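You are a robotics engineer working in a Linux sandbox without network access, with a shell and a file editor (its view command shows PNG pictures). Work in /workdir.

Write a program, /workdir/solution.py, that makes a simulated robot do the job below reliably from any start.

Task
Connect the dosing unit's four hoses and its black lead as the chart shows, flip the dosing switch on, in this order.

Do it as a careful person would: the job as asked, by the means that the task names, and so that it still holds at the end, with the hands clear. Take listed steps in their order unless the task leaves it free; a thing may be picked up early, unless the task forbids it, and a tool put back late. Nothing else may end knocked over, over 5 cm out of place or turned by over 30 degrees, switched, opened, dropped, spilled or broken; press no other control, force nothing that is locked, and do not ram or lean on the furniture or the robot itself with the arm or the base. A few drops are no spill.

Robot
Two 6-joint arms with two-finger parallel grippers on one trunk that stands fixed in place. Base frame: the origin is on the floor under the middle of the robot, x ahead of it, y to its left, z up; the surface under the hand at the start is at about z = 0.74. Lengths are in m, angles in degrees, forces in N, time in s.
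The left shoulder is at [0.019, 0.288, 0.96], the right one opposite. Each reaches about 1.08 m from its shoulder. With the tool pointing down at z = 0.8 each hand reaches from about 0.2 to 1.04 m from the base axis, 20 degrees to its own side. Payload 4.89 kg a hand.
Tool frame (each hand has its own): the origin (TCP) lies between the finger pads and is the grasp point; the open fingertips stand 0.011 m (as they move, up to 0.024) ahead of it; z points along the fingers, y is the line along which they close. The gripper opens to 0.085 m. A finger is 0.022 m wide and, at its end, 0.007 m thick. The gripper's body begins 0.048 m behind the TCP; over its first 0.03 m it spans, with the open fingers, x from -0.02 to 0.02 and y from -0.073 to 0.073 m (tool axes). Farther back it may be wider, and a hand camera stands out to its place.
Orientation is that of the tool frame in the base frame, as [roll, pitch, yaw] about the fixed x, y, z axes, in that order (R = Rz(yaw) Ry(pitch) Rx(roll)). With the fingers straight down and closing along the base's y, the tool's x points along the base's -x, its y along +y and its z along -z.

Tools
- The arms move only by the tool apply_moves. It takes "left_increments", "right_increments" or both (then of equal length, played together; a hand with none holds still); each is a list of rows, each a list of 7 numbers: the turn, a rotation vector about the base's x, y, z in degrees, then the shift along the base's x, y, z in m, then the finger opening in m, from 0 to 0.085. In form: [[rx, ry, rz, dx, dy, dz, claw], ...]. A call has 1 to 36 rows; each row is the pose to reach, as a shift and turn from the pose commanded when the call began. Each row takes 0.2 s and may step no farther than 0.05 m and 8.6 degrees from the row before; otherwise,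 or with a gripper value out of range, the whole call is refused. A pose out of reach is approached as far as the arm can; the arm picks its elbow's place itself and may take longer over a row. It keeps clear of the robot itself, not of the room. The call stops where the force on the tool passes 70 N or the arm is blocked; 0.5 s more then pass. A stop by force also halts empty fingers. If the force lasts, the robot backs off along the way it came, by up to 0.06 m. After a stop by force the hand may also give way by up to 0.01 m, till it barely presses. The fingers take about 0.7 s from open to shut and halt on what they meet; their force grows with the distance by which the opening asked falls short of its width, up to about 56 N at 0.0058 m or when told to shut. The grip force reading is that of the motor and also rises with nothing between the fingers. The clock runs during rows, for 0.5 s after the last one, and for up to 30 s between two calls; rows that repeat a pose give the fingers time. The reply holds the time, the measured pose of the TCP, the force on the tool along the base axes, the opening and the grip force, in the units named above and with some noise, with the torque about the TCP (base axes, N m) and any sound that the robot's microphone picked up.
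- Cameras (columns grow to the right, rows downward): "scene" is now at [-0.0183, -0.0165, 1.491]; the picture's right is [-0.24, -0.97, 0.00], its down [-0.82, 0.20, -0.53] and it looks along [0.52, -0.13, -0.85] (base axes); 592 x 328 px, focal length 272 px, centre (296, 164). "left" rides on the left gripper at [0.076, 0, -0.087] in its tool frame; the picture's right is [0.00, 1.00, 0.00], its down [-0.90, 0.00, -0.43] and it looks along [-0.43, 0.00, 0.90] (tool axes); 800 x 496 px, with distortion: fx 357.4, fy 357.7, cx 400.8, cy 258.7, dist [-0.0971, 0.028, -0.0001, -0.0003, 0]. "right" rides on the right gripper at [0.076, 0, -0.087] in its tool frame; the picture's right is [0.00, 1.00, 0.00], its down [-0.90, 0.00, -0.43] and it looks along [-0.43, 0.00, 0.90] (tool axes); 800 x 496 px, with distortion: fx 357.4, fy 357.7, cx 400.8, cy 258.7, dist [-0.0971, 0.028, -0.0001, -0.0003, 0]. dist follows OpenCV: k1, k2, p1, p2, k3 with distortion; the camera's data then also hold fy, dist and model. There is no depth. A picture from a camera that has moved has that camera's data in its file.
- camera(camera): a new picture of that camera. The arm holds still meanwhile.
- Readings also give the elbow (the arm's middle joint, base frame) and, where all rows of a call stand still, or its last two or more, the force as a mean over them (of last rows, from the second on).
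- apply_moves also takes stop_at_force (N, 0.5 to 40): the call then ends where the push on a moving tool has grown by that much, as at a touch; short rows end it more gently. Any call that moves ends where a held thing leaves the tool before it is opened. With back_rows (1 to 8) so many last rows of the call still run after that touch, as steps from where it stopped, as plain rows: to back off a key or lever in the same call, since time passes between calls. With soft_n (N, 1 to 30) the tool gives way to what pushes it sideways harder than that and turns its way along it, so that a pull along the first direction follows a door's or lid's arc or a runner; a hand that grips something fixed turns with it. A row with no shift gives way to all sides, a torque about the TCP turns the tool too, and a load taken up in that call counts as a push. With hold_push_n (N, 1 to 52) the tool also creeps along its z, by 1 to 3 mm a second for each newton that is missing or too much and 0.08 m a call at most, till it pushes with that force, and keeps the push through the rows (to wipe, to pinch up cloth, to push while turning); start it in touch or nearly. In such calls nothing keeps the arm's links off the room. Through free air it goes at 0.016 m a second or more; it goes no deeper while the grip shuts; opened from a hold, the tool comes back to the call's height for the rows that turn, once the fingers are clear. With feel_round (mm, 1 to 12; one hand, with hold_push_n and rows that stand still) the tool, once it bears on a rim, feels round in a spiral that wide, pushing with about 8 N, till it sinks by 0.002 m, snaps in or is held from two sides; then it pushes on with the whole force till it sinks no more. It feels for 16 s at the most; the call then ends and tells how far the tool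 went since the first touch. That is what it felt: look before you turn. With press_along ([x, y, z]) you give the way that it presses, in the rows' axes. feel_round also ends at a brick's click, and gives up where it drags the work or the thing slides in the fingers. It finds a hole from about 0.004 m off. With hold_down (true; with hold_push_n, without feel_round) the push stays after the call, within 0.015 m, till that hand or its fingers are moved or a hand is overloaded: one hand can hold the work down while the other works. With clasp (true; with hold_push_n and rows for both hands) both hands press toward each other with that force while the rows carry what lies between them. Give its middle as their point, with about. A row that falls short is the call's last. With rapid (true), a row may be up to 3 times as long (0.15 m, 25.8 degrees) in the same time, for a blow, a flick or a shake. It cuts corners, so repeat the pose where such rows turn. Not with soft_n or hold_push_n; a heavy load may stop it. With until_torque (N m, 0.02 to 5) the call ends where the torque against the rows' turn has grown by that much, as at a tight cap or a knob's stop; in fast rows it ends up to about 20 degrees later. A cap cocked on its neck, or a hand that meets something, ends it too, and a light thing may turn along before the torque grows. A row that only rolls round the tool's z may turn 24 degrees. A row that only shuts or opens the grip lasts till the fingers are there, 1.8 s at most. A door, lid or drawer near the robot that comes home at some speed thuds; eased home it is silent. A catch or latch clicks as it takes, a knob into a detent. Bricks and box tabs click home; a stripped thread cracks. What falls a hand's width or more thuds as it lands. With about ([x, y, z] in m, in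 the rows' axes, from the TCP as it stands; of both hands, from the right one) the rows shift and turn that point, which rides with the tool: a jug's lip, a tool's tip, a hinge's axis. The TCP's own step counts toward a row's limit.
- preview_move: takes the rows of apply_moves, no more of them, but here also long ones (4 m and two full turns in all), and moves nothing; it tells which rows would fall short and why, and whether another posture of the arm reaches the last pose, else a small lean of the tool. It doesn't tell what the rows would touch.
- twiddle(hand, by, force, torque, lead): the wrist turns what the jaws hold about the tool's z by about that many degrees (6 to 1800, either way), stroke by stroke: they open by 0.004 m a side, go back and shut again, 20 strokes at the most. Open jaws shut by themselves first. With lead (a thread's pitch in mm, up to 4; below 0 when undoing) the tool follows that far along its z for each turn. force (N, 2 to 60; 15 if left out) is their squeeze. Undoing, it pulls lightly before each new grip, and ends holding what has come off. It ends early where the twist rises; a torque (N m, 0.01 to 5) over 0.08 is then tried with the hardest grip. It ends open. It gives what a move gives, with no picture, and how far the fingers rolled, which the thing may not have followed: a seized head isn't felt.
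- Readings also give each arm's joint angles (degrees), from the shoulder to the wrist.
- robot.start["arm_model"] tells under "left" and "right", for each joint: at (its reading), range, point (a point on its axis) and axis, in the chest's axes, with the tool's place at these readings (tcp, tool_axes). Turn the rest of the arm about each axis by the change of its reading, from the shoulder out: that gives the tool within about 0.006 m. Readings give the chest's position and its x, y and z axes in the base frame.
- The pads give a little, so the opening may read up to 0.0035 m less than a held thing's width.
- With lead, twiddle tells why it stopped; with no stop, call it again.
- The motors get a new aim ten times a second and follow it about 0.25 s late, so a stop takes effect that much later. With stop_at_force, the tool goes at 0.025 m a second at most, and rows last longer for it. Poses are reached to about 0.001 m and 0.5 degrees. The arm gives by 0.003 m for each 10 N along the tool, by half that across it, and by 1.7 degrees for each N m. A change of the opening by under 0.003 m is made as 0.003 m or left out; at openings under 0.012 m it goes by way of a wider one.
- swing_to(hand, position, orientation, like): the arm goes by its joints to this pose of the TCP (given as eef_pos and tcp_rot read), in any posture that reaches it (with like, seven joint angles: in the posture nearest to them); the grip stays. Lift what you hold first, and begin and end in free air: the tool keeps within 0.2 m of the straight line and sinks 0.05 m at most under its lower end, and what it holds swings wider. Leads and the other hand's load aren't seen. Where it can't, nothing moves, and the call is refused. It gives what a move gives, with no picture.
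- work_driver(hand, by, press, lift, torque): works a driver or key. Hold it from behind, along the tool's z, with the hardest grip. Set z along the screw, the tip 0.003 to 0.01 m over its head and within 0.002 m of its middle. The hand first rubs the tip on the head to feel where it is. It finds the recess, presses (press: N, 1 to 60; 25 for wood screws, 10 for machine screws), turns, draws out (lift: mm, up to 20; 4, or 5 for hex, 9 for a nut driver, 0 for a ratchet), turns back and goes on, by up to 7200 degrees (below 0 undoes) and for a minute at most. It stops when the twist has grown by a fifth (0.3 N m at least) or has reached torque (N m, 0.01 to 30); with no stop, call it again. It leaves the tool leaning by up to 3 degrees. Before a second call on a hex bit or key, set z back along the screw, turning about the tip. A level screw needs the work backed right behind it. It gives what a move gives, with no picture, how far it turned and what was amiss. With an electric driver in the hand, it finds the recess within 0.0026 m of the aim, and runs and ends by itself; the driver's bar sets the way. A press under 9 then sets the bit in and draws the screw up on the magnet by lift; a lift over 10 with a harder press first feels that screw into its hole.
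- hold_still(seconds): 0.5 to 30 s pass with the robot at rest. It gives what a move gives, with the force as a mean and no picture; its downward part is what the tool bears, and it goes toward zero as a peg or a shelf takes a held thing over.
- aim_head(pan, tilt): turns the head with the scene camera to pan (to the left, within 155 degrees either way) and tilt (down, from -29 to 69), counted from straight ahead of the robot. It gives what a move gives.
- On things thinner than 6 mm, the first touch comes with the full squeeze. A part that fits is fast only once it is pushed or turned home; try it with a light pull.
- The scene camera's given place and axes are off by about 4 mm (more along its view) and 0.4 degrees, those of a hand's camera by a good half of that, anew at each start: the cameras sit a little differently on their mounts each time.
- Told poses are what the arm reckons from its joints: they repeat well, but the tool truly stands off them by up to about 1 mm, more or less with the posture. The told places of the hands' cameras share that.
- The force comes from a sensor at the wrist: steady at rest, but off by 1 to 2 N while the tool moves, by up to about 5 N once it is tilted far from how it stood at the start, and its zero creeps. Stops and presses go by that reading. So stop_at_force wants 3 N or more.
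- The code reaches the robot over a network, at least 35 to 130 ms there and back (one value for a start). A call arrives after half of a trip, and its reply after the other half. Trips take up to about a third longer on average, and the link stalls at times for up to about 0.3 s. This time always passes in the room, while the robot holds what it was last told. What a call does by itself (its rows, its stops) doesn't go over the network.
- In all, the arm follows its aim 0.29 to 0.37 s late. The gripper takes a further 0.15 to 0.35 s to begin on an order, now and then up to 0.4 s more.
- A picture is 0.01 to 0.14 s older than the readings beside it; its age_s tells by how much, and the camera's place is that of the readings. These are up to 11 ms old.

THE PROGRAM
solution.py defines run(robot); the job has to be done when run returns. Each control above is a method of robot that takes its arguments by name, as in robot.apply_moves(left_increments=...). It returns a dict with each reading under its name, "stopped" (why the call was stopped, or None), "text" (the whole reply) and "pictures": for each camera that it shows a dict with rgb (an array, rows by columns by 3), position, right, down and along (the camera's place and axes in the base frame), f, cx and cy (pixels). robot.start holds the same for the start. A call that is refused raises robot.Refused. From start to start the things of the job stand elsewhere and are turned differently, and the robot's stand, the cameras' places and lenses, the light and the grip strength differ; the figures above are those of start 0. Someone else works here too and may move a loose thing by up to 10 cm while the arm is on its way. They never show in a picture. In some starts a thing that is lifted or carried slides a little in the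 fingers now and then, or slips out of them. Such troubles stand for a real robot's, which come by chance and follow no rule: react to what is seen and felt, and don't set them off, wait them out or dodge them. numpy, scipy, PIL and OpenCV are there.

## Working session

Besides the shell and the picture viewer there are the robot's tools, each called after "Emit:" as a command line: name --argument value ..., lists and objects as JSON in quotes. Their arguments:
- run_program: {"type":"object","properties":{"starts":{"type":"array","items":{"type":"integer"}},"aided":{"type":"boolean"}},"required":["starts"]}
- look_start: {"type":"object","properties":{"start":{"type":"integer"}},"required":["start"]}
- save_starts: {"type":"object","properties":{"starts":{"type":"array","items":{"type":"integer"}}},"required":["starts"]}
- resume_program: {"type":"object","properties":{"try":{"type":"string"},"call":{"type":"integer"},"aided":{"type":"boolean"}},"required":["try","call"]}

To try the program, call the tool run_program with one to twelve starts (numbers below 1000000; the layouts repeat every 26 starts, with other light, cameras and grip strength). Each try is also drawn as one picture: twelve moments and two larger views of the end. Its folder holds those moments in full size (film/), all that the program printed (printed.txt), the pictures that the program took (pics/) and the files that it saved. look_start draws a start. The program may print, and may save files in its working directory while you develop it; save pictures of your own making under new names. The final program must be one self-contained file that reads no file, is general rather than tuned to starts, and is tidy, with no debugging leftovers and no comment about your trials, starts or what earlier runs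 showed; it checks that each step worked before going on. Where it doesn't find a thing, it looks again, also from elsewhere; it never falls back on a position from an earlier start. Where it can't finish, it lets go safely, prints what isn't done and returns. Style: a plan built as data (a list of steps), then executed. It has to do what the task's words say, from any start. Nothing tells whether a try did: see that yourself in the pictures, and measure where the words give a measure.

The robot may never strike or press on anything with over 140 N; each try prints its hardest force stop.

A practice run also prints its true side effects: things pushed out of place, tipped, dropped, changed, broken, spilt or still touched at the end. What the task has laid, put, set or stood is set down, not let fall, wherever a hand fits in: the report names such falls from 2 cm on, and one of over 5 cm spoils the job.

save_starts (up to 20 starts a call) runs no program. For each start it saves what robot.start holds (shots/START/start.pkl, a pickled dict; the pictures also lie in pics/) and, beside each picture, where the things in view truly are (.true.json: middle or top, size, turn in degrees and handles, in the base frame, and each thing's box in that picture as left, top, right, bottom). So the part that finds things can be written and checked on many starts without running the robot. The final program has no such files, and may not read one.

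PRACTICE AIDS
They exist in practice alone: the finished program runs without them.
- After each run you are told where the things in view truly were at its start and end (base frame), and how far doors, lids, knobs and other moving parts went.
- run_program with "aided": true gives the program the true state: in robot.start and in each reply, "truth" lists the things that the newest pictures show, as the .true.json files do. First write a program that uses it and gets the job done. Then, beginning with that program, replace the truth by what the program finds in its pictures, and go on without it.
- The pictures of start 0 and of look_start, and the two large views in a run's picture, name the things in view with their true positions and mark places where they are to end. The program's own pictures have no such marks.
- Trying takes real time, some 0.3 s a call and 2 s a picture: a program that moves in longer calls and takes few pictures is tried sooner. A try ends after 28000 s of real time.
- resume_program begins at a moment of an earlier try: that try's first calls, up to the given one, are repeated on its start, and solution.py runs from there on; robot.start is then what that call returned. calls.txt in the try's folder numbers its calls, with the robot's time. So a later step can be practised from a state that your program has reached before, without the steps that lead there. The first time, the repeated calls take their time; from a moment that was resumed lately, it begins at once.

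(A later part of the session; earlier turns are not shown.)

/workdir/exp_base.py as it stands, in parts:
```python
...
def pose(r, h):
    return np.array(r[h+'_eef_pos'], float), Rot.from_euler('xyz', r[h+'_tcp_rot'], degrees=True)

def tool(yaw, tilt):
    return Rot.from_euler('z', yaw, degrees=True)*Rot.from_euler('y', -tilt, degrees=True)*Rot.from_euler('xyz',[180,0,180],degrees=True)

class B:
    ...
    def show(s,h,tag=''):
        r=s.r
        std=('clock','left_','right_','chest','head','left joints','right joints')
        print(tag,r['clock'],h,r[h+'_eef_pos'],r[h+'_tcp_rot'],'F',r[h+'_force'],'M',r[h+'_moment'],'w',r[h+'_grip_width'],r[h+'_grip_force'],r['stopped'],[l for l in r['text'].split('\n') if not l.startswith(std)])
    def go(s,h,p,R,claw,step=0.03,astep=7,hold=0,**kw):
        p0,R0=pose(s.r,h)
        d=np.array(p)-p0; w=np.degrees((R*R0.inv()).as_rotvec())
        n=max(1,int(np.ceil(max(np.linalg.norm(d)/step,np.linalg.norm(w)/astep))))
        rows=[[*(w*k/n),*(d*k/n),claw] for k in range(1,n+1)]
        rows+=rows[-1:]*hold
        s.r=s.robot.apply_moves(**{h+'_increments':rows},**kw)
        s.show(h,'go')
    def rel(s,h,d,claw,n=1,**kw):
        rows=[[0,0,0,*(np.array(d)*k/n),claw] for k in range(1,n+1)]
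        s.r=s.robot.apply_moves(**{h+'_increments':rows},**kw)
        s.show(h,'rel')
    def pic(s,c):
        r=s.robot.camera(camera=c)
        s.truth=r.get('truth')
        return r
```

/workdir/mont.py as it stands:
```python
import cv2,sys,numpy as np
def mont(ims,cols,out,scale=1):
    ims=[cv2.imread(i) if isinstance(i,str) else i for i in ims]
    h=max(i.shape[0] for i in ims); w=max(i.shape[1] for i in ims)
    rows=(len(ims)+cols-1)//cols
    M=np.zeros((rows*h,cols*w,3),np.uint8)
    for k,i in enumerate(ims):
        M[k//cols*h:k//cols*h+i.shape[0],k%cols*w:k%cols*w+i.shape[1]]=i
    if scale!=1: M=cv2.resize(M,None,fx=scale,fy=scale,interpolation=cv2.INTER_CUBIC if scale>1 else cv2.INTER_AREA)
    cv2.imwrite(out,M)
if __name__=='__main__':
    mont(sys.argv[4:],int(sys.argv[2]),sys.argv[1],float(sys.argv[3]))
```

View /workdir/v/a.png

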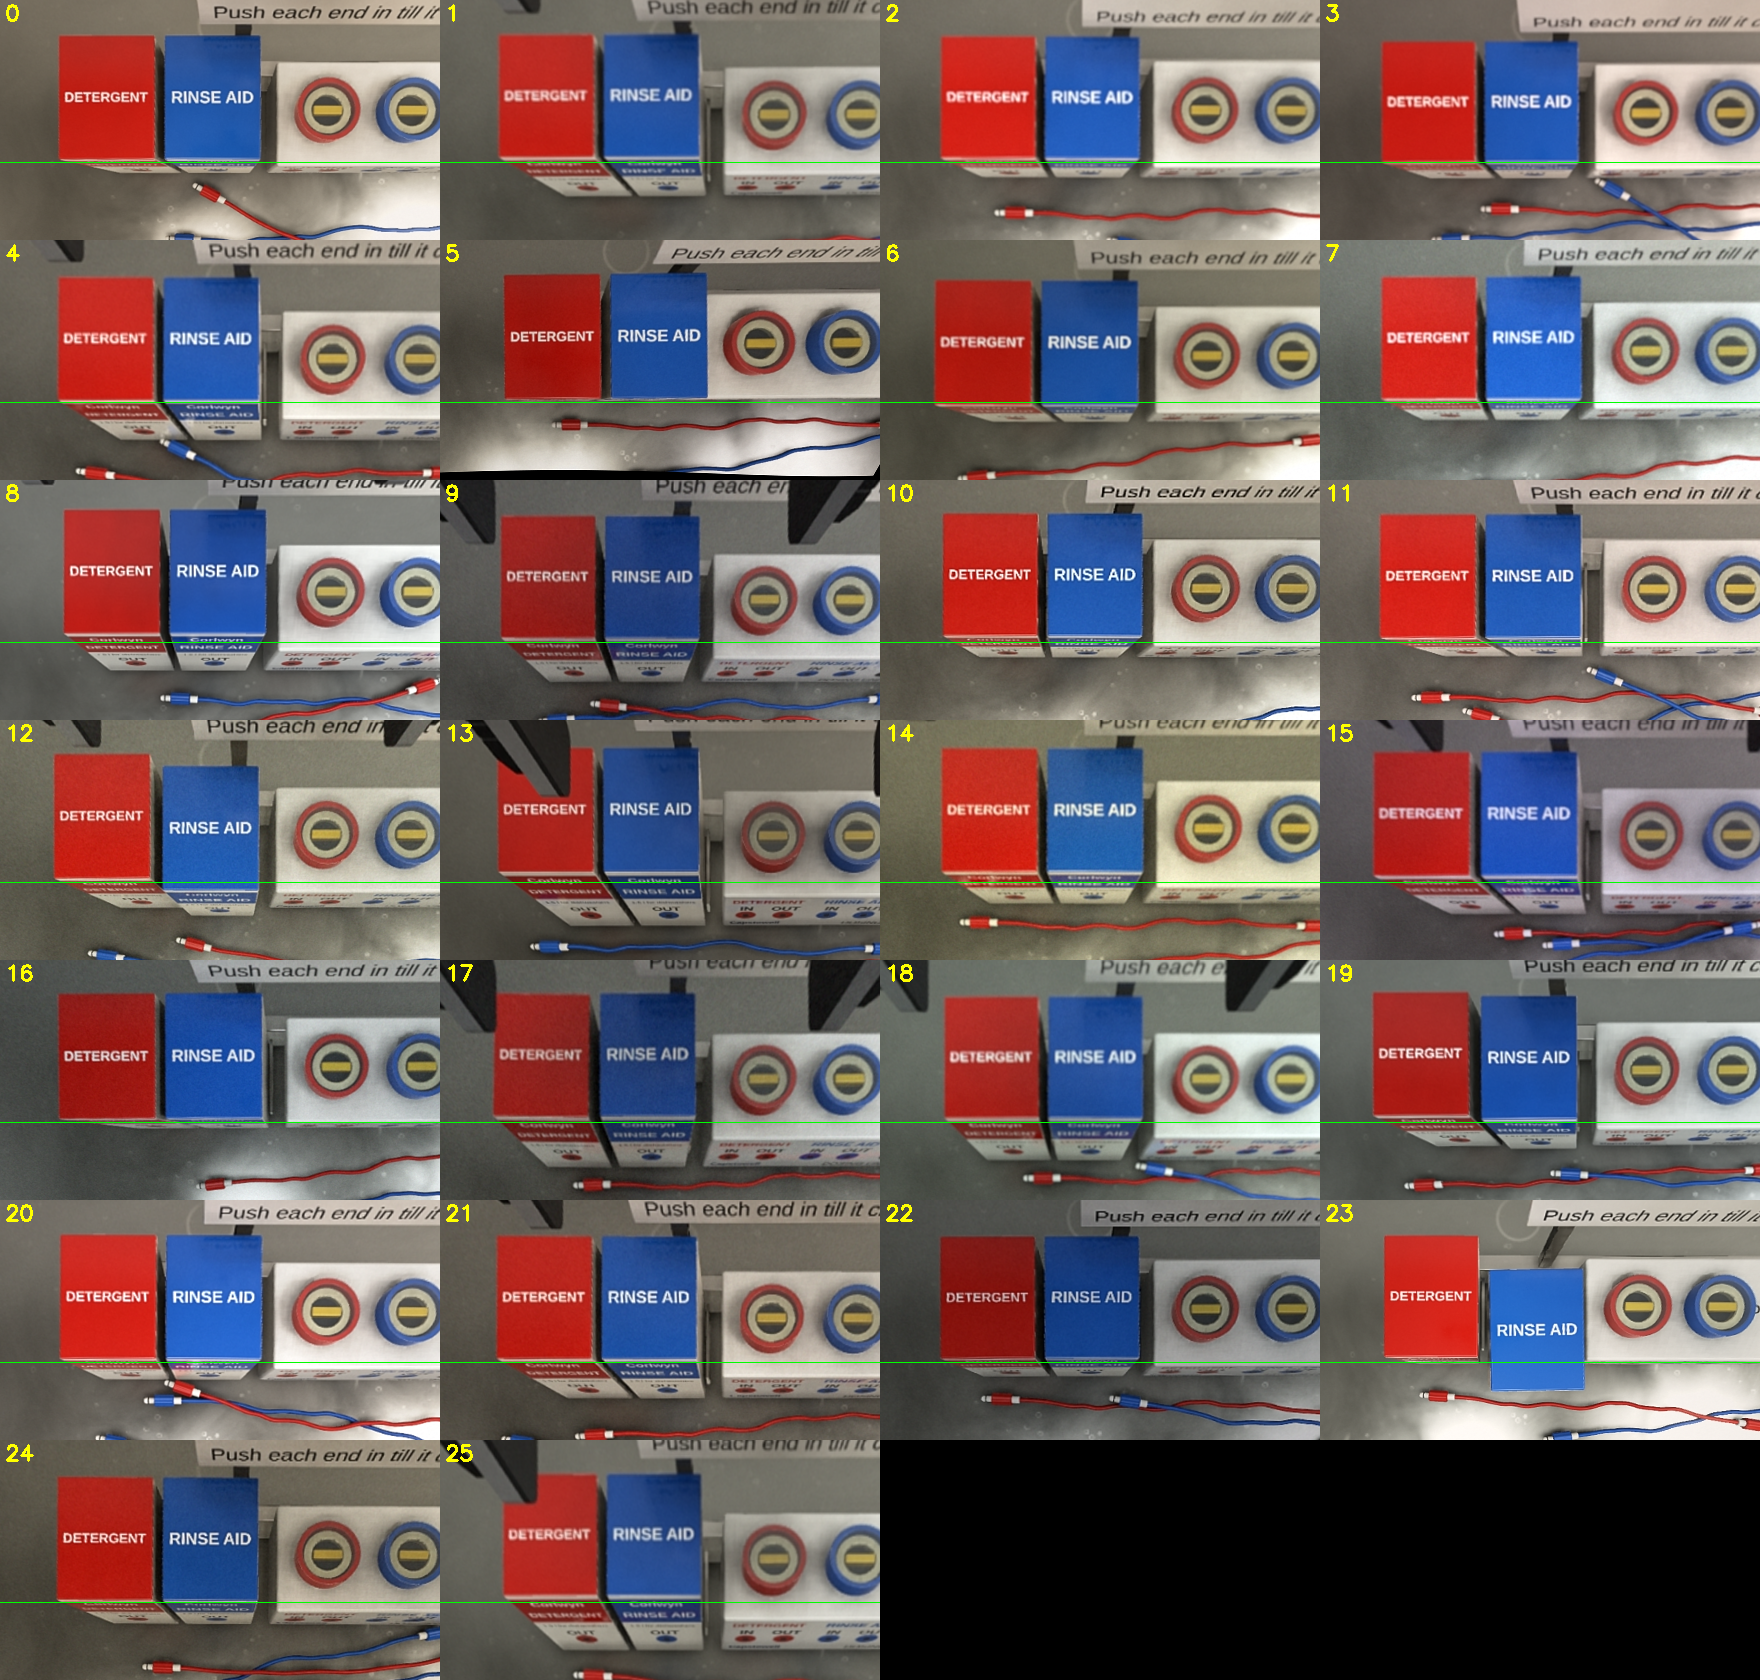

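```bash
cd /workdir; cat >> exp_base.py <<'E'
TILT=20
def offs(yaw):
    t=np.radians(TILT)
    f=np.array([np.cos(np.radians(yaw)),np.sin(np.radians(yaw)),0])
    return f*(-0.0235*np.sin(t)-0.001)+np.array([0,0,0.0235*np.cos(t)+0.011*np.sin(t)-0.007])
def pick(b,h,c,yaw,w=0.035):
    f=np.array([np.cos(np.radians(yaw)),np.sin(np.radians(yaw)),0])
    p=np.array(c)+offs(yaw); p[2]=0.7485+offs(yaw)[2]
    b.go(h,p+[0,0,0.1],tool(yaw,TILT),w)
    b.go(h,p+[0,0,0.02],tool(yaw,TILT),w)
    b.go(h,p,tool(yaw,TILT),w,step=0.01,stop_at_force=6)
    b.rel(h,[0,0,0],0.0)
    b.pic(h)
    b.rel(h,[0,0,0.08],0.0,n=4)
    b.pic(h)
def probe(b,h,p,depth,offsets):
    for dy,dz in offsets:
        b.go(h,p+[-0.006,dy/1000,dz/1000],tool(0,TILT),0,hold=1)
        b.go(h,p+[-0.006,dy/1000,dz/1000],tool(0,TILT),0,hold=1)
        print('OFFSET',dy,dz)
        b.rel(h,[depth,0,0],0,n=int(depth/0.001),stop_at_force=10)
        b.rel(h,[-depth,0,0],0,n=3)
def home(b,h):
    for k in range(25):
        b.rel(h,[0.0015,0,0],0,n=1)
        if b.r[h+'_force'][0]<-55 or 'heard' in b.r['text']: break
E
cat exp_base.py > solution.py; cat >> solution.py <<'E'
def run(robot):
    b=B(robot); h='left'
    p=np.array([0.503,0.044,0.785])-[0.0275,0,0]+offs(0)
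    b.go(h,p+[-0.05,0,0.03],tool(0,TILT),0)
    probe(b,h,p,0.018,[(0,0),(2,0),(3,0),(4,0),(5,0),(-2,0),(-3,0),(-4,0),(-5,0),(0,2),(0,3),(0,4),(0,5),(0,-2),(0,-3),(0,-4),(0,-5)])
    b.go(h,p+[-0.006,0,0],tool(0,TILT),0,hold=1)
    b.go(h,p+[-0.006,0,0],tool(0,TILT),0,hold=1)
    b.rel(h,[0.02,0,0],0,n=20,stop_at_force=10)
    home(b,h)
    b.pic(h)
    b.rel(h,[-0.003,0,0],0,n=2)
    for k in range(14):
        b.rel(h,[-0.0015,0,0],0,n=1)
        if b.r[h+'_force'][0]>50: break
    b.pic(h)
E
```

```text
(no output)
```

Emit:
resume_program --try "runs/005_start0" --call 12

```text
start 0: the program ran to its end; ended at 186 s after 113 calls; force stops 0; side effects: dose red hose a is still touched; picture: runs/007_start0/film.png
truly, at the start (base frame, m): red hose middle [0.405, -0.058, 0.747]; red coupling middle [0.475, 0.158, 0.749], turned 153.0 degrees; red coupling middle [0.416, -0.286, 0.748], turned 12.0 degrees; blue hose middle [0.418, -0.037, 0.744]; blue coupling middle [0.408, 0.196, 0.748], turned -1.0 degrees; blue coupling middle [0.442, -0.27, 0.748], turned 11.0 degrees; red hose middle [0.313, 0.043, 0.744]; red coupling middle [0.321, 0.276, 0.748], turned -2.0 degrees; red coupling middle [0.306, -0.191, 0.748], turned 178.0 degrees; blue hose middle [0.362, -0.17, 0.744]; blue coupling middle [0.386, 0.063, 0.748], turned -2.0 degrees; blue coupling middle [0.332, -0.402, 0.748], turned 173.0 degrees; black lead middle [0.274, -0.067, 0.744]; black plug middle [0.258, 0.174, 0.748], turned -176.0 degrees; black plug middle [0.289, -0.308, 0.748], turned 4.0 degrees; dosing switch middle [0.566, -0.164, 0.857], turned to 0.0 degrees (shut 0.0, open 90.0)
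truly, at the end (base frame, m): red hose middle [0.405, -0.058, 0.747]; red coupling middle [0.475, 0.158, 0.749], turned 153.0 degrees; red coupling middle [0.416, -0.286, 0.748], turned 12.0 degrees; blue hose middle [0.418, -0.037, 0.744]; blue coupling middle [0.408, 0.196, 0.748], turned -1.0 degrees; blue coupling middle [0.442, -0.27, 0.748], turned 11.0 degrees; red hose middle [0.296, -0.024, 0.754]; red coupling middle [0.492, 0.045, 0.784], turned -76.0 degrees; red coupling middle [0.233, -0.203, 0.75], turned 154.0 degrees; blue hose middle [0.362, -0.17, 0.744]; blue coupling middle [0.386, 0.063, 0.748], turned -2.0 degrees; blue coupling middle [0.332, -0.402, 0.748], turned 173.0 degrees; black lead middle [0.226, -0.082, 0.736]; black plug middle [0.252, 0.152, 0.749], turned 161.0 degrees; black plug middle [0.292, -0.303, 0.749], turned 33.0 degrees; dosing switch middle [0.566, -0.164, 0.857], turned to 0.0 degrees (shut 0.0, open 90.0)
truly, parts that move: dosing switch turns from 0 (shut) to 90 (open) degrees: 0 at the start, 0 to 0 on the way, 0 at the end
[0.25, 0.79, 0.19] w 0.0165 56.2 None []
rel 167.2 left [0.4873, 0.045, 0.8023] [179.5, 17.4, 179.8] F [-38.8, 1.5, -0.2] M [0.26, 0.67, 0.27] w 0.0165 55.6 None []
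rel 168.2 left [0.4873, 0.045, 0.8023] [179.5, 17.4, 179.8] F [-46.1, 2.5, 6.1] M [0.32, 0.73, 0.24] w 0.0165 55.5 None []
rel 169.2 left [0.4874, 0.045, 0.8024] [179.5, 17.3, 179.8] F [-51.5, 5.0, 7.2] M [0.16, 0.74, 0.25] w 0.0165 55.7 None []
rel 170.1 left [0.4875, 0.045, 0.8024] [179.5, 17.1, 179.7] F [-54.5, 3.0, 7.7] M [0.22, 0.81, 0.25] w 0.0165 55.5 None []
rel 171.1 left [0.4875, 0.045, 0.8025] [179.5, 16.9, 179.7] F [-60.3, 4.8, 8.4] M [0.21, 0.82, 0.28] w 0.0165 55.3 None []
rel 172.4 left [0.4875, 0.045, 0.8025] [179.5, 17.0, 179.8] F [-51.1, 5.0, 6.8] M [0.27, 0.93, 0.25] w 0.0165 55.3 None []
rel 173.3 left [0.4875, 0.045, 0.8024] [179.5, 17.1, 179.8] F [-45.3, 2.9, 5.7] M [0.28, 0.89, 0.24] w 0.0165 55.9 None []
rel 174.3 left [0.4875, 0.045, 0.8024] [179.6, 17.3, 179.8] F [-42.7, 1.8, 5.6] M [0.26, 0.86, 0.23] w 0.0165 56.3 None []
rel 175.3 left [0.4874, 0.045, 0.8023] [179.6, 17.4, 179.8] F [-39.5, 3.9, 5.1] M [0.26, 0.8, 0.22] w 0.0165 55.8 None []
rel 176.3 left [0.4873, 0.045, 0.8023] [179.6, 17.6, 179.8] F [-34.2, 1.6, 4.1] M [0.34, 0.79, 0.22] w 0.0165 55.3 None []
rel 177.3 left [0.4873, 0.045, 0.8022] [179.6, 17.7, 179.8] F [-31.2, 0.7, 1.0] M [0.29, 0.75, 0.19] w 0.0165 55.3 None []
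rel 178.4 left [0.4873, 0.045, 0.8022] [179.6, 17.7, 179.8] F [-25.1, 1.9, 0.3] M [0.27, 0.78, 0.16] w 0.0165 55.7 None []
rel 179.3 left [0.4873, 0.045, 0.8022] [179.6, 17.8, 179.8] F [-22.0, 0.8, -0.1] M [0.32, 0.82, 0.17] w 0.0165 55.9 None []
rel 180.3 left [0.4872, 0.045, 0.8022] [179.6, 18.0, 179.8] F [-16.7, 2.2, -0.8] M [0.31, 0.74, 0.14] w 0.0165 55.6 None []
rel 181.3 left [0.4871, 0.045, 0.8021] [179.6, 18.1, 179.9] F [-13.8, 1.2, -1.8] M [0.32, 0.66, 0.13] w 0.0165 55.6 None []
rel 182.3 left [0.487, 0.045, 0.8021] [179.7, 18.3, 179.9] F [-11.0, 0.3, -1.9] M [0.3, 0.61, 0.12] w 0.0165 56.2 None []
rel 183.2 left [0.4869, 0.045, 0.8021] [179.7, 18.6, 179.9] F [-4.9, 1.6, -2.5] M [0.27, 0.52, 0.1] w 0.0165 55.6 None []
rel 184.2 left [0.4869, 0.045, 0.802] [179.7, 18.8, 179.9] F [-2.6, 0.9, -3.5] M [0.32, 0.42, 0.1] w 0.0165 55.7 None []
rel 185.2 left [0.4867, 0.0449, 0.8017] [179.8, 19.1, 179.9] F [3.2, 0.0, -5.3] M [0.26, 0.31, 0.08] w 0.0165 56.1 None []
rel 186.2 left [0.4866, 0.0449, 0.8016] [179.8, 19.4, -180.0] F [6.4, 1.9, -5.2] M [0.3, 0.16, 0.08] w 0.0165 56.1 None []
```

```bash
cd /workdir; grep -A1 OFFSET runs/007_start0/printed.txt | cut -c1-130 | grep -v "^--" | paste - - ; grep -A26 "OFFSET 0 -5" runs/007_start0/printed.txt | cut -c1-150 | tail -22; grep -c heard runs/007_start0/printed.txt; python3 mont.py v/a.png 2 1 $(ls runs/007_start0/pics/*.png | tail -1 ) runs/007_start0/film/11*
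```

```text
OFFSET 0 0	rel 24.7 left [0.4713, 0.0446, 0.8033] [179.7, 20.0, 179.9] F [-1.4, -0.4, -0.5] M [0.15, -0.14, 0.08] w 0.0168 55.7 stopped in ro
OFFSET 2 0	rel 32.5 left [0.4714, 0.045, 0.8035] [-179.7, 19.6, -179.6] F [-1.2, -1.8, -0.5] M [0.15, -0.16, 0.05] w 0.0168 55.8 stopped in r
OFFSET 3 0	rel 40.1 left [0.4715, 0.0455, 0.8034] [-179.8, 19.8, 179.3] F [-1.7, -3.7, -1.0] M [0.03, -0.13, -0.05] w 0.0168 55.5 stopped in 
OFFSET 4 0	rel 47.3 left [0.4683, 0.0478, 0.8039] [179.7, 19.9, 180.0] F [-2.1, -1.3, 0.1] M [0.15, -0.13, 0.06] w 0.0168 55.2 stopped in row
OFFSET 5 0	rel 54.5 left [0.4683, 0.0486, 0.8038] [179.7, 19.8, 180.0] F [-1.4, -1.0, -0.7] M [0.11, -0.19, 0.05] w 0.0168 55.6 stopped in ro
OFFSET -2 0	rel 61.5 left [0.4683, 0.042, 0.804] [179.7, 19.9, 180.0] F [-1.6, -1.1, -0.8] M [0.13, -0.14, 0.04] w 0.0168 55.8 stopped in row 
OFFSET -3 0	rel 68.5 left [0.4686, 0.0404, 0.8041] [179.6, 19.5, 179.8] F [-1.3, -1.5, -0.7] M [0.18, -0.13, 0.06] w 0.0168 55.6 stopped in ro
OFFSET -4 0	rel 75.6 left [0.4684, 0.0402, 0.8037] [179.8, 19.7, 179.7] F [-1.4, -1.5, -0.7] M [0.19, -0.15, 0.06] w 0.0168 55.8 stopped in ro
OFFSET -5 0	rel 82.6 left [0.4687, 0.0385, 0.8037] [179.8, 19.4, -180.0] F [-1.5, -1.3, -0.5] M [0.16, -0.16, 0.05] w 0.0168 55.6 stopped in r
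OFFSET 0 2	rel 90.1 left [0.4718, 0.0448, 0.8038] [179.9, 19.4, 180.0] F [-1.6, -1.0, -3.3] M [0.12, -0.02, 0.04] w 0.0168 55.8 stopped in ro
OFFSET 0 3	rel 97.2 left [0.4687, 0.0436, 0.8068] [-180.0, 19.5, 179.5] F [-1.0, -1.2, -0.3] M [0.15, -0.17, 0.06] w 0.0168 56.4 stopped in r
OFFSET 0 4	rel 104.2 left [0.4683, 0.0436, 0.808] [180.0, 19.6, -179.7] F [-1.4, -1.1, -0.5] M [0.13, -0.18, 0.06] w 0.0168 55.9 stopped in r
OFFSET 0 5	rel 111.3 left [0.4686, 0.0432, 0.8095] [179.9, 19.7, -179.8] F [-1.2, -1.4, -0.3] M [0.17, -0.13, 0.06] w 0.0168 56.0 stopped in 
OFFSET 0 -2	rel 118.8 left [0.4711, 0.0446, 0.8025] [179.9, 19.8, -179.8] F [0.0, -1.1, -0.6] M [0.18, -0.11, 0.07] w 0.0168 55.8 stopped in r
OFFSET 0 -3	rel 125.9 left [0.4686, 0.0434, 0.8005] [179.9, 19.4, -180.0] F [-1.2, -1.4, -0.5] M [0.19, -0.13, 0.06] w 0.0168 55.5 stopped in 
OFFSET 0 -4	rel 132.9 left [0.4704, 0.0444, 0.8012] [180.0, 20.1, -179.9] F [-0.8, -1.4, 1.5] M [0.17, -0.21, 0.07] w 0.0168 55.8 stopped in r
OFFSET 0 -5	rel 139.9 left [0.4682, 0.0442, 0.7983] [-179.9, 20.0, 179.5] F [-0.7, -1.2, -0.2] M [0.15, -0.13, 0.07] w 0.0168 56.0 stopped in 
rel 147.7 left [0.472, 0.0446, 0.8028] [179.9, 19.5, -180.0] F [-0.9, -0.3, -0.3] M [0.15, -0.12, 0.08] w 0.0168 56.2 stopped in row 17 (left hand): t
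rel 148.7 left [0.4719, 0.0446, 0.8027] [179.9, 19.6, -179.9] F [-6.0, 1.0, -1.6] M [0.17, -0.01, 0.12] w 0.0168 56.1 None []
rel 149.7 left [0.4719, 0.0446, 0.8028] [179.8, 19.5, -179.9] F [-9.0, 1.5, -1.0] M [0.2, -0.01, 0.15] w 0.0168 55.8 None []
rel 150.7 left [0.4724, 0.0445, 0.8027] [179.8, 19.4, -179.9] F [-11.1, 2.6, -0.6] M [0.2, 0.07, 0.18] w 0.0168 55.6 None []
rel 151.6 left [0.4731, 0.0445, 0.8026] [179.7, 19.3, -179.9] F [-14.4, 3.5, 0.2] M [0.22, 0.09, 0.21] w 0.0168 55.8 None []
rel 152.6 left [0.4759, 0.0447, 0.8024] [179.8, 19.4, -179.9] F [-9.1, 1.4, -1.5] M [0.18, 0.08, 0.14] w 0.0168 55.8 None []
rel 153.6 left [0.4761, 0.0446, 0.8024] [179.7, 19.3, -179.9] F [-14.0, 3.3, 0.6] M [0.22, 0.1, 0.19] w 0.0168 55.6 None []
rel 154.6 left [0.4765, 0.0447, 0.8023] [179.8, 19.2, 180.0] F [-16.5, 1.3, 0.5] M [0.22, 0.12, 0.14] w 0.0168 56.0 None []
rel 155.5 left [0.4769, 0.0447, 0.8023] [179.8, 19.1, 180.0] F [-20.0, 1.9, 1.2] M [0.22, 0.17, 0.16] w 0.0168 55.9 None []
rel 156.5 left [0.4774, 0.0448, 0.8026] [179.7, 18.9, 180.0] F [-23.1, 2.8, 1.7] M [0.21, 0.23, 0.17] w 0.0168 55.4 None []
rel 157.5 left [0.4778, 0.0447, 0.8027] [179.6, 18.7, -180.0] F [-27.6, 4.2, 3.0] M [0.24, 0.3, 0.21] w 0.0168 55.9 None []
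rel 158.4 left [0.4783, 0.0447, 0.8026] [179.7, 18.5, 179.9] F [-30.6, 2.0, 3.1] M [0.2, 0.36, 0.16] w 0.0168 56.0 None []
rel 159.4 left [0.4786, 0.0447, 0.8026] [179.6, 18.4, 179.9] F [-34.4, 2.5, 3.6] M [0.22, 0.37, 0.17] w 0.0168 55.7 None []
rel 160.4 left [0.4794, 0.0448, 0.8024] [179.6, 18.2, 179.9] F [-36.4, 3.6, 3.8] M [0.19, 0.42, 0.19] w 0.0168 55.5 None []
rel 161.3 left [0.4797, 0.0447, 0.8024] [179.4, 18.0, 179.9] F [-40.3, 4.3, 4.5] M [0.31, 0.55, 0.24] w 0.0168 55.6 None []
rel 162.3 left [0.4798, 0.0447, 0.8024] [179.6, 17.8, 179.8] F [-43.9, 2.4, 4.7] M [0.25, 0.58, 0.15] w 0.0168 55.7 None []
rel 163.3 left [0.4806, 0.0447, 0.8023] [179.5, 17.7, 179.7] F [-45.0, 3.8, 5.4] M [0.27, 0.69, 0.12] w 0.0165 56.0 None []
rel 164.3 left [0.4815, 0.0446, 0.802] [179.4, 17.5, 179.7] F [-47.8, 3.8, 5.5] M [0.3, 0.7, 0.17] w 0.0165 55.9 None []
rel 165.3 left [0.4822, 0.0449, 0.8022] [179.5, 17.3, 179.7] F [-48.6, 4.0, 3.7] M [0.25, 0.76, 0.18] w 0.0165 56.0 None []
rel 166.3 left [0.4834, 0.045, 0.802] [179.4, 17.2, 179.6] F [-49.8, 4.4, 4.3] M [0.25, 0.79, 0.19] w 0.0165 56.2 None []
rel 167.2 left [0.4873, 0.045, 0.8023] [179.5, 17.4, 179.8] F [-38.8, 1.5, -0.2] M [0.26, 0.67, 0.27] w 0.0165 55.6 None []
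rel 168.2 left [0.4873, 0.045, 0.8023] [179.5, 17.4, 179.8] F [-46.1, 2.5, 6.1] M [0.32, 0.73, 0.24] w 0.0165 55.5 None []
0
```

View /workdir/v/a.png

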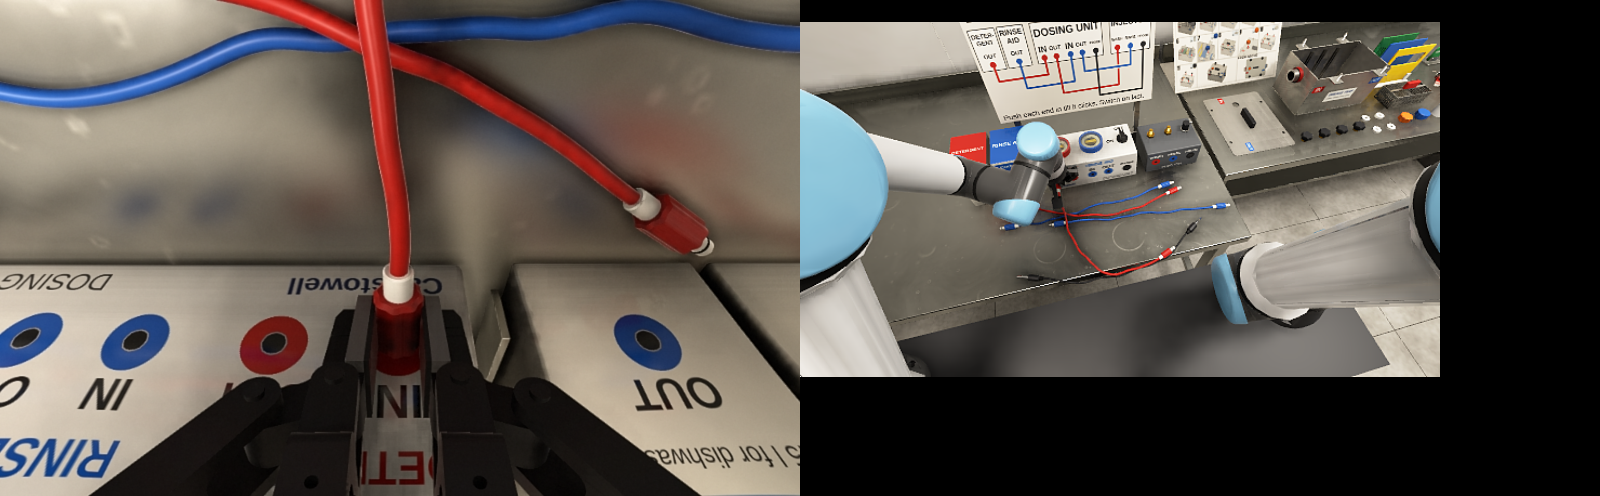

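```bash
cd /workdir; cat >> exp_base.py <<'E'
def side(b,o,target,yaw,dist=0.06):
    f=np.array([np.cos(np.radians(yaw)),np.sin(np.radians(yaw)),0])
    b.go(o,np.array(target)-f*dist+[0,0,0.12],tool(yaw,25),0.085)
    b.go(o,np.array(target)-f*dist+[0,0,0.02],tool(yaw,25),0.085)
def push_fb(b,h,R,step=0.002,n=20,lim=52,dpitch=0):
    r=b.robot.hold_still(seconds=0.5); F0=np.array(r[h+'_mean force']); M0=np.array(r[h+'_moment']); b.r=r
    print('bias',F0,M0)
    for k in range(n):
        p,Rm=pose(b.r,h); F=np.array(b.r[h+'_force'])-F0
        w=np.degrees((R*Rm.inv()).as_rotvec())
        d=[step,0.6*F[1]/6700,0.6*F[2]/4000]
        b.r=b.robot.apply_moves(**{h+'_increments':[[*w,*d,0]]},about=[0.03,0,-0.019])
        b.show(h,'fb')
        if b.r[h+'_force'][0]<-lim or 'heard' in b.r['text']: break
E
cat exp_base.py > solution.py; cat >> solution.py <<'E'
def run(robot):
    b=B(robot); h='left'
    p=np.array([0.503,0.0446,0.7843])-[0.0275,0,0]+offs(0)
    b.go(h,p+[-0.03,0.2,0.03],tool(0,TILT),0)
    b.go(h,p+[-0.03,0,0.03],tool(0,TILT),0)
    b.go(h,p+[-0.006,0,0],tool(0,TILT),0,hold=1)
    b.go('right',[0.38,-0.25,0.95],tool(70,25),0.085)
    b.go('right',[0.43,-0.12,0.83],tool(70,30),0.085)
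    b.pic('right')
    push_fb(b,h,tool(0,20.3))
    b.pic('right'); print([t['centre'] for t in b.truth if t['name']=='red coupling'])
E
```

```text
(no output)
```

Emit:
resume_program --try "runs/005_start0" --call 12 --aided true

```text
start 0: the program ran to its end; ended at 43 s after 24 calls; force stops 0; side effects: dose probe lead a on the floor; dose red hose a is still touched; dose probe lead b is still touched; picture: runs/008_start0/film.png
truly, at the start (base frame, m): red hose middle [0.405, -0.058, 0.747]; red coupling middle [0.475, 0.158, 0.749], turned 153.0 degrees; red coupling middle [0.416, -0.286, 0.748], turned 12.0 degrees; blue hose middle [0.418, -0.037, 0.744]; blue coupling middle [0.408, 0.196, 0.748], turned -1.0 degrees; blue coupling middle [0.442, -0.27, 0.748], turned 11.0 degrees; red hose middle [0.313, 0.043, 0.744]; red coupling middle [0.321, 0.276, 0.748], turned -2.0 degrees; red coupling middle [0.306, -0.191, 0.748], turned 178.0 degrees; blue hose middle [0.362, -0.17, 0.744]; blue coupling middle [0.386, 0.063, 0.748], turned -2.0 degrees; blue coupling middle [0.332, -0.402, 0.748], turned 173.0 degrees; black lead middle [0.274, -0.067, 0.744]; black plug middle [0.258, 0.174, 0.748], turned -176.0 degrees; black plug middle [0.289, -0.308, 0.748], turned 4.0 degrees; dosing switch middle [0.566, -0.164, 0.857], turned to 0.0 degrees (shut 0.0, open 90.0)
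truly, at the end (base frame, m): red hose middle [0.405, -0.058, 0.747]; red coupling middle [0.475, 0.158, 0.749], turned 153.0 degrees; red coupling middle [0.416, -0.286, 0.748], turned 12.0 degrees; blue hose middle [0.418, -0.037, 0.744]; blue coupling middle [0.408, 0.196, 0.748], turned -1.0 degrees; blue coupling middle [0.442, -0.27, 0.748], turned 11.0 degrees; red hose middle [0.278, 0.044, 0.73]; red coupling middle [0.493, 0.045, 0.784], turned -76.0 degrees; blue hose middle [0.362, -0.17, 0.744]; blue coupling middle [0.386, 0.063, 0.748], turned -2.0 degrees; blue coupling middle [0.332, -0.402, 0.748], turned 173.0 degrees; dosing switch middle [0.566, -0.164, 0.857], turned to 0.0 degrees (shut 0.0, open 90.0); rinse aid pack middle [0.564, 0.144, 0.822], turned -90.0 degrees; detergent pack middle [0.564, 0.245, 0.822], turned -90.0 degrees
truly, parts that move: dosing switch turns from 0 (shut) to 90 (open) degrees: 0 at the start, 0 to 0 on the way, 0 at the end
 0.8029] [-179.8, 20.1, 180.0] F [-0.6, -0.9, -0.2] M [0.13, -0.12, 0.05] w 0.0168 55.9 None []
go 23.8 right [0.3804, -0.2499, 0.9495] [180.0, 24.9, -110.0] F [-0.8, 0.2, 0.1] M [-0.04, -0.14, -0.05] w 0.0851 0.1 None []
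go 25.9 right [0.4294, -0.1202, 0.8306] [-179.8, 30.1, -109.7] F [-1.1, 0.5, 1.0] M [-0.14, -0.13, -0.09] w 0.0851 0.2 None ['heard: thud, thud']
bias [-0.92 -1.12 -0.37] [ 0.16 -0.14  0.07]
fb 28.2 left [0.4627, 0.0449, 0.8033] [179.7, 20.2, -179.6] F [-1.5, -1.0, -0.3] M [0.13, -0.19, 0.06] w 0.0168 56.0 None []
fb 29.2 left [0.4647, 0.0456, 0.8033] [-179.7, 20.6, -179.9] F [-1.1, -1.3, -0.4] M [0.16, -0.13, 0.08] w 0.0168 56.2 None []
fb 30.2 left [0.4664, 0.0451, 0.8029] [179.6, 20.2, 179.8] F [-1.0, -1.1, -0.2] M [0.13, -0.11, 0.07] w 0.0168 55.5 None []
fb 31.2 left [0.4686, 0.0457, 0.8031] [-179.8, 20.0, 180.0] F [-1.3, -1.3, -0.1] M [0.16, -0.15, 0.08] w 0.0168 55.6 None []
fb 32.1 left [0.4704, 0.0452, 0.8029] [-179.7, 20.5, -179.9] F [-1.7, -1.0, -0.7] M [0.14, -0.09, 0.07] w 0.0168 56.2 None []
fb 33.1 left [0.4708, 0.0454, 0.8029] [179.8, 20.2, 179.8] F [-7.4, -2.0, 0.7] M [0.11, -0.06, 0.03] w 0.0168 55.6 None []
fb 34.1 left [0.4719, 0.0449, 0.8031] [179.8, 20.1, 179.8] F [-10.5, -1.1, 1.2] M [0.1, -0.01, 0.04] w 0.0168 55.7 None []
fb 35.1 left [0.4726, 0.0449, 0.803] [179.8, 20.1, -179.8] F [-13.3, -0.2, 1.2] M [0.11, 0.03, 0.06] w 0.0168 56.2 None []
fb 36.0 left [0.4756, 0.0453, 0.803] [-179.5, 20.5, 179.9] F [-9.2, -0.9, 0.1] M [0.11, 0.0, 0.04] w 0.0168 55.4 None []
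fb 37.0 left [0.4762, 0.0447, 0.8032] [179.9, 20.1, -179.9] F [-15.0, -0.1, 1.5] M [0.18, 0.05, 0.1] w 0.0168 55.2 None []
fb 38.1 left [0.4765, 0.0448, 0.8034] [179.9, 19.7, -180.0] F [-18.3, -1.3, 0.1] M [0.15, 0.15, 0.06] w 0.0168 55.6 None []
fb 39.0 left [0.4767, 0.0448, 0.803] [179.7, 20.4, 179.8] F [-21.6, -0.5, 1.4] M [0.17, 0.16, 0.09] w 0.0168 55.8 None []
fb 40.0 left [0.4776, 0.0452, 0.8032] [-179.7, 19.9, 179.8] F [-26.6, -1.4, 1.2] M [0.16, 0.24, 0.04] w 0.0168 55.2 None []
fb 41.0 left [0.4781, 0.0448, 0.8029] [179.8, 20.2, -180.0] F [-30.7, -1.1, 1.4] M [0.16, 0.34, 0.06] w 0.0168 55.5 None []
fb 42.1 left [0.4801, 0.045, 0.8026] [-180.0, 20.3, 180.0] F [-30.5, -0.9, 3.2] M [0.07, 0.41, -0.01] w 0.0168 55.3 None []
fb 43.0 left [0.4832, 0.045, 0.8029] [-179.9, 20.4, 180.0] F [-26.4, -1.7, 0.0] M [0.15, 0.44, 0.04] w 0.0168 55.7 None ['heard: snap']
[[0.475, 0.158, 0.749], [0.416, -0.286, 0.748], [0.493, 0.045, 0.784], [0.139, 0.041, 0.572]]
```

```bash
cd /workdir; cat runs/008_start0/printed.txt | head -5 | cut -c1-200; ls runs/008_start0/film; python3 mont.py v/a.png 3 0.8 $(ls runs/008_start0/film/*.png | sed -n 4,10p ) $(ls runs/008_start0/pics/*.png | tail -2 )
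```

```text
go 17.3 left [0.4362, 0.245, 0.833] [-179.8, 19.7, 179.9] F [-0.7, -1.2, -0.7] M [0.13, -0.16, 0.07] w 0.0172 55.5 None []
go 19.5 left [0.4365, 0.0437, 0.8334] [179.6, 19.9, 179.7] F [-0.6, -0.4, -0.5] M [0.08, -0.13, 0.02] w 0.0168 55.8 None []
go 20.8 left [0.4604, 0.0454, 0.8029] [-179.8, 20.1, 180.0] F [-0.6, -0.9, -0.2] M [0.13, -0.12, 0.05] w 0.0168 55.9 None []
go 23.8 right [0.3804, -0.2499, 0.9495] [180.0, 24.9, -110.0] F [-0.8, 0.2, 0.1] M [-0.04, -0.14, -0.05] w 0.0851 0.1 None []
go 25.9 right [0.4294, -0.1202, 0.8306] [-179.8, 30.1, -109.7] F [-1.1, 0.5, 1.0] M [-0.14, -0.13, -0.09] w 0.0851 0.2 None ['heard: thud, thud']
00_16s.png
01_16s.png
02_24s.png
03_24s.png
04_29s.png
05_29s.png
06_35s.png
07_35s.png
08_41s.png
09_41s.png
10_43s.png
11_43s.png
```

View /workdir/v/a.png

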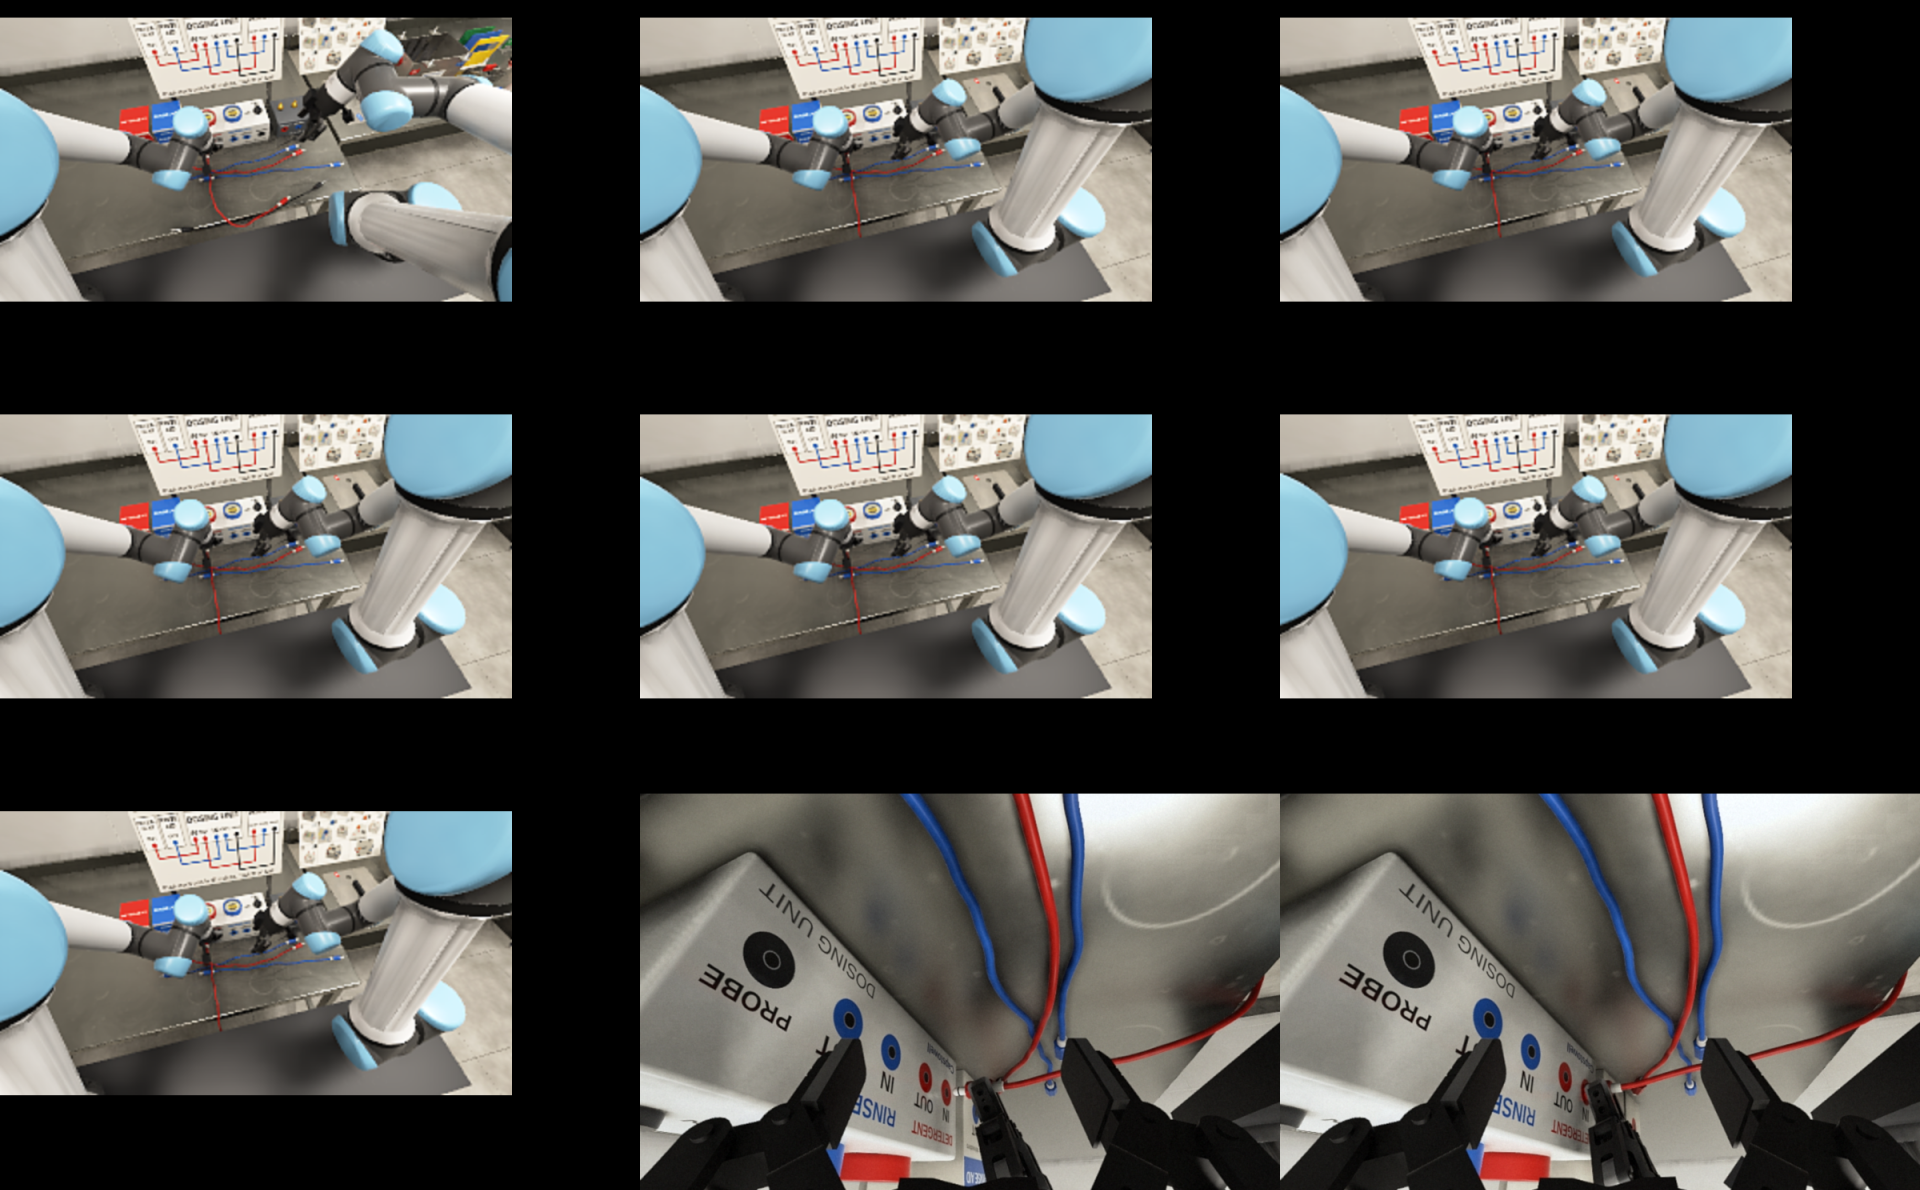

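```bash
cd /workdir; cat exp_base.py > solution.py; cat >> solution.py <<'E'
def run(robot):
    b=B(robot)
    robot.aim_head(pan=50,tilt=50); b.pic('scene')
    b.go('right',[0.42,-0.15,1.0],tool(0,0),0.03)
    b.go('left',[0.42,0.2,1.1],tool(-90,30),0.085)
    b.go('left',[0.42,0.08,1.1],tool(-90,60),0.085)
    b.pic('left')
    b.go('right',[0.42,-0.15,1.0],tool(-90,0),0.03)
    b.pic('left')
    b.go('right',[0.42,-0.15,1.0],tool(-90,0),0.0)
    b.pic('left')
    b.go('left',[0.42,0.3,1.1],tool(-45,30),0.085)
    b.go('left',[0.33,0.6,1.1],tool(0,-15),0.085)
    b.pic('left')
    b.go('left',[0.33,1.0,1.1],tool(0,-15),0.085)
    b.pic('left')
    b.go('left',[0.45,1.0,1.0],tool(0,0),0.085)
    b.pic('left')
    h='right'
    b.go(h,[0.565,-0.164,0.96],tool(0,0),0.03)
    b.pic(h)
    b.go(h,[0.565,-0.164,0.90],tool(0,0),0.03)
    b.pic(h)
    b.go(h,[0.565,-0.164,0.86],tool(0,0),0.03,step=0.003,stop_at_force=5)
    b.rel(h,[0,0,0.002],0.03)
    b.rel(h,[0,0,0],0.0)
    for k in range(12):
        b.r=robot.apply_moves(right_increments=[[0,0,8,0,0,0,0]]); b.show(h)
        b.pic('scene') if k==100 else None
        if abs(b.r['right_moment'][2])>1.5: break
    b.rel(h,[0,0,0],0.03)
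    b.rel(h,[0,0,0.06],0.03,n=3)
    b.pic(h)
E
```

```text
(no output)
```

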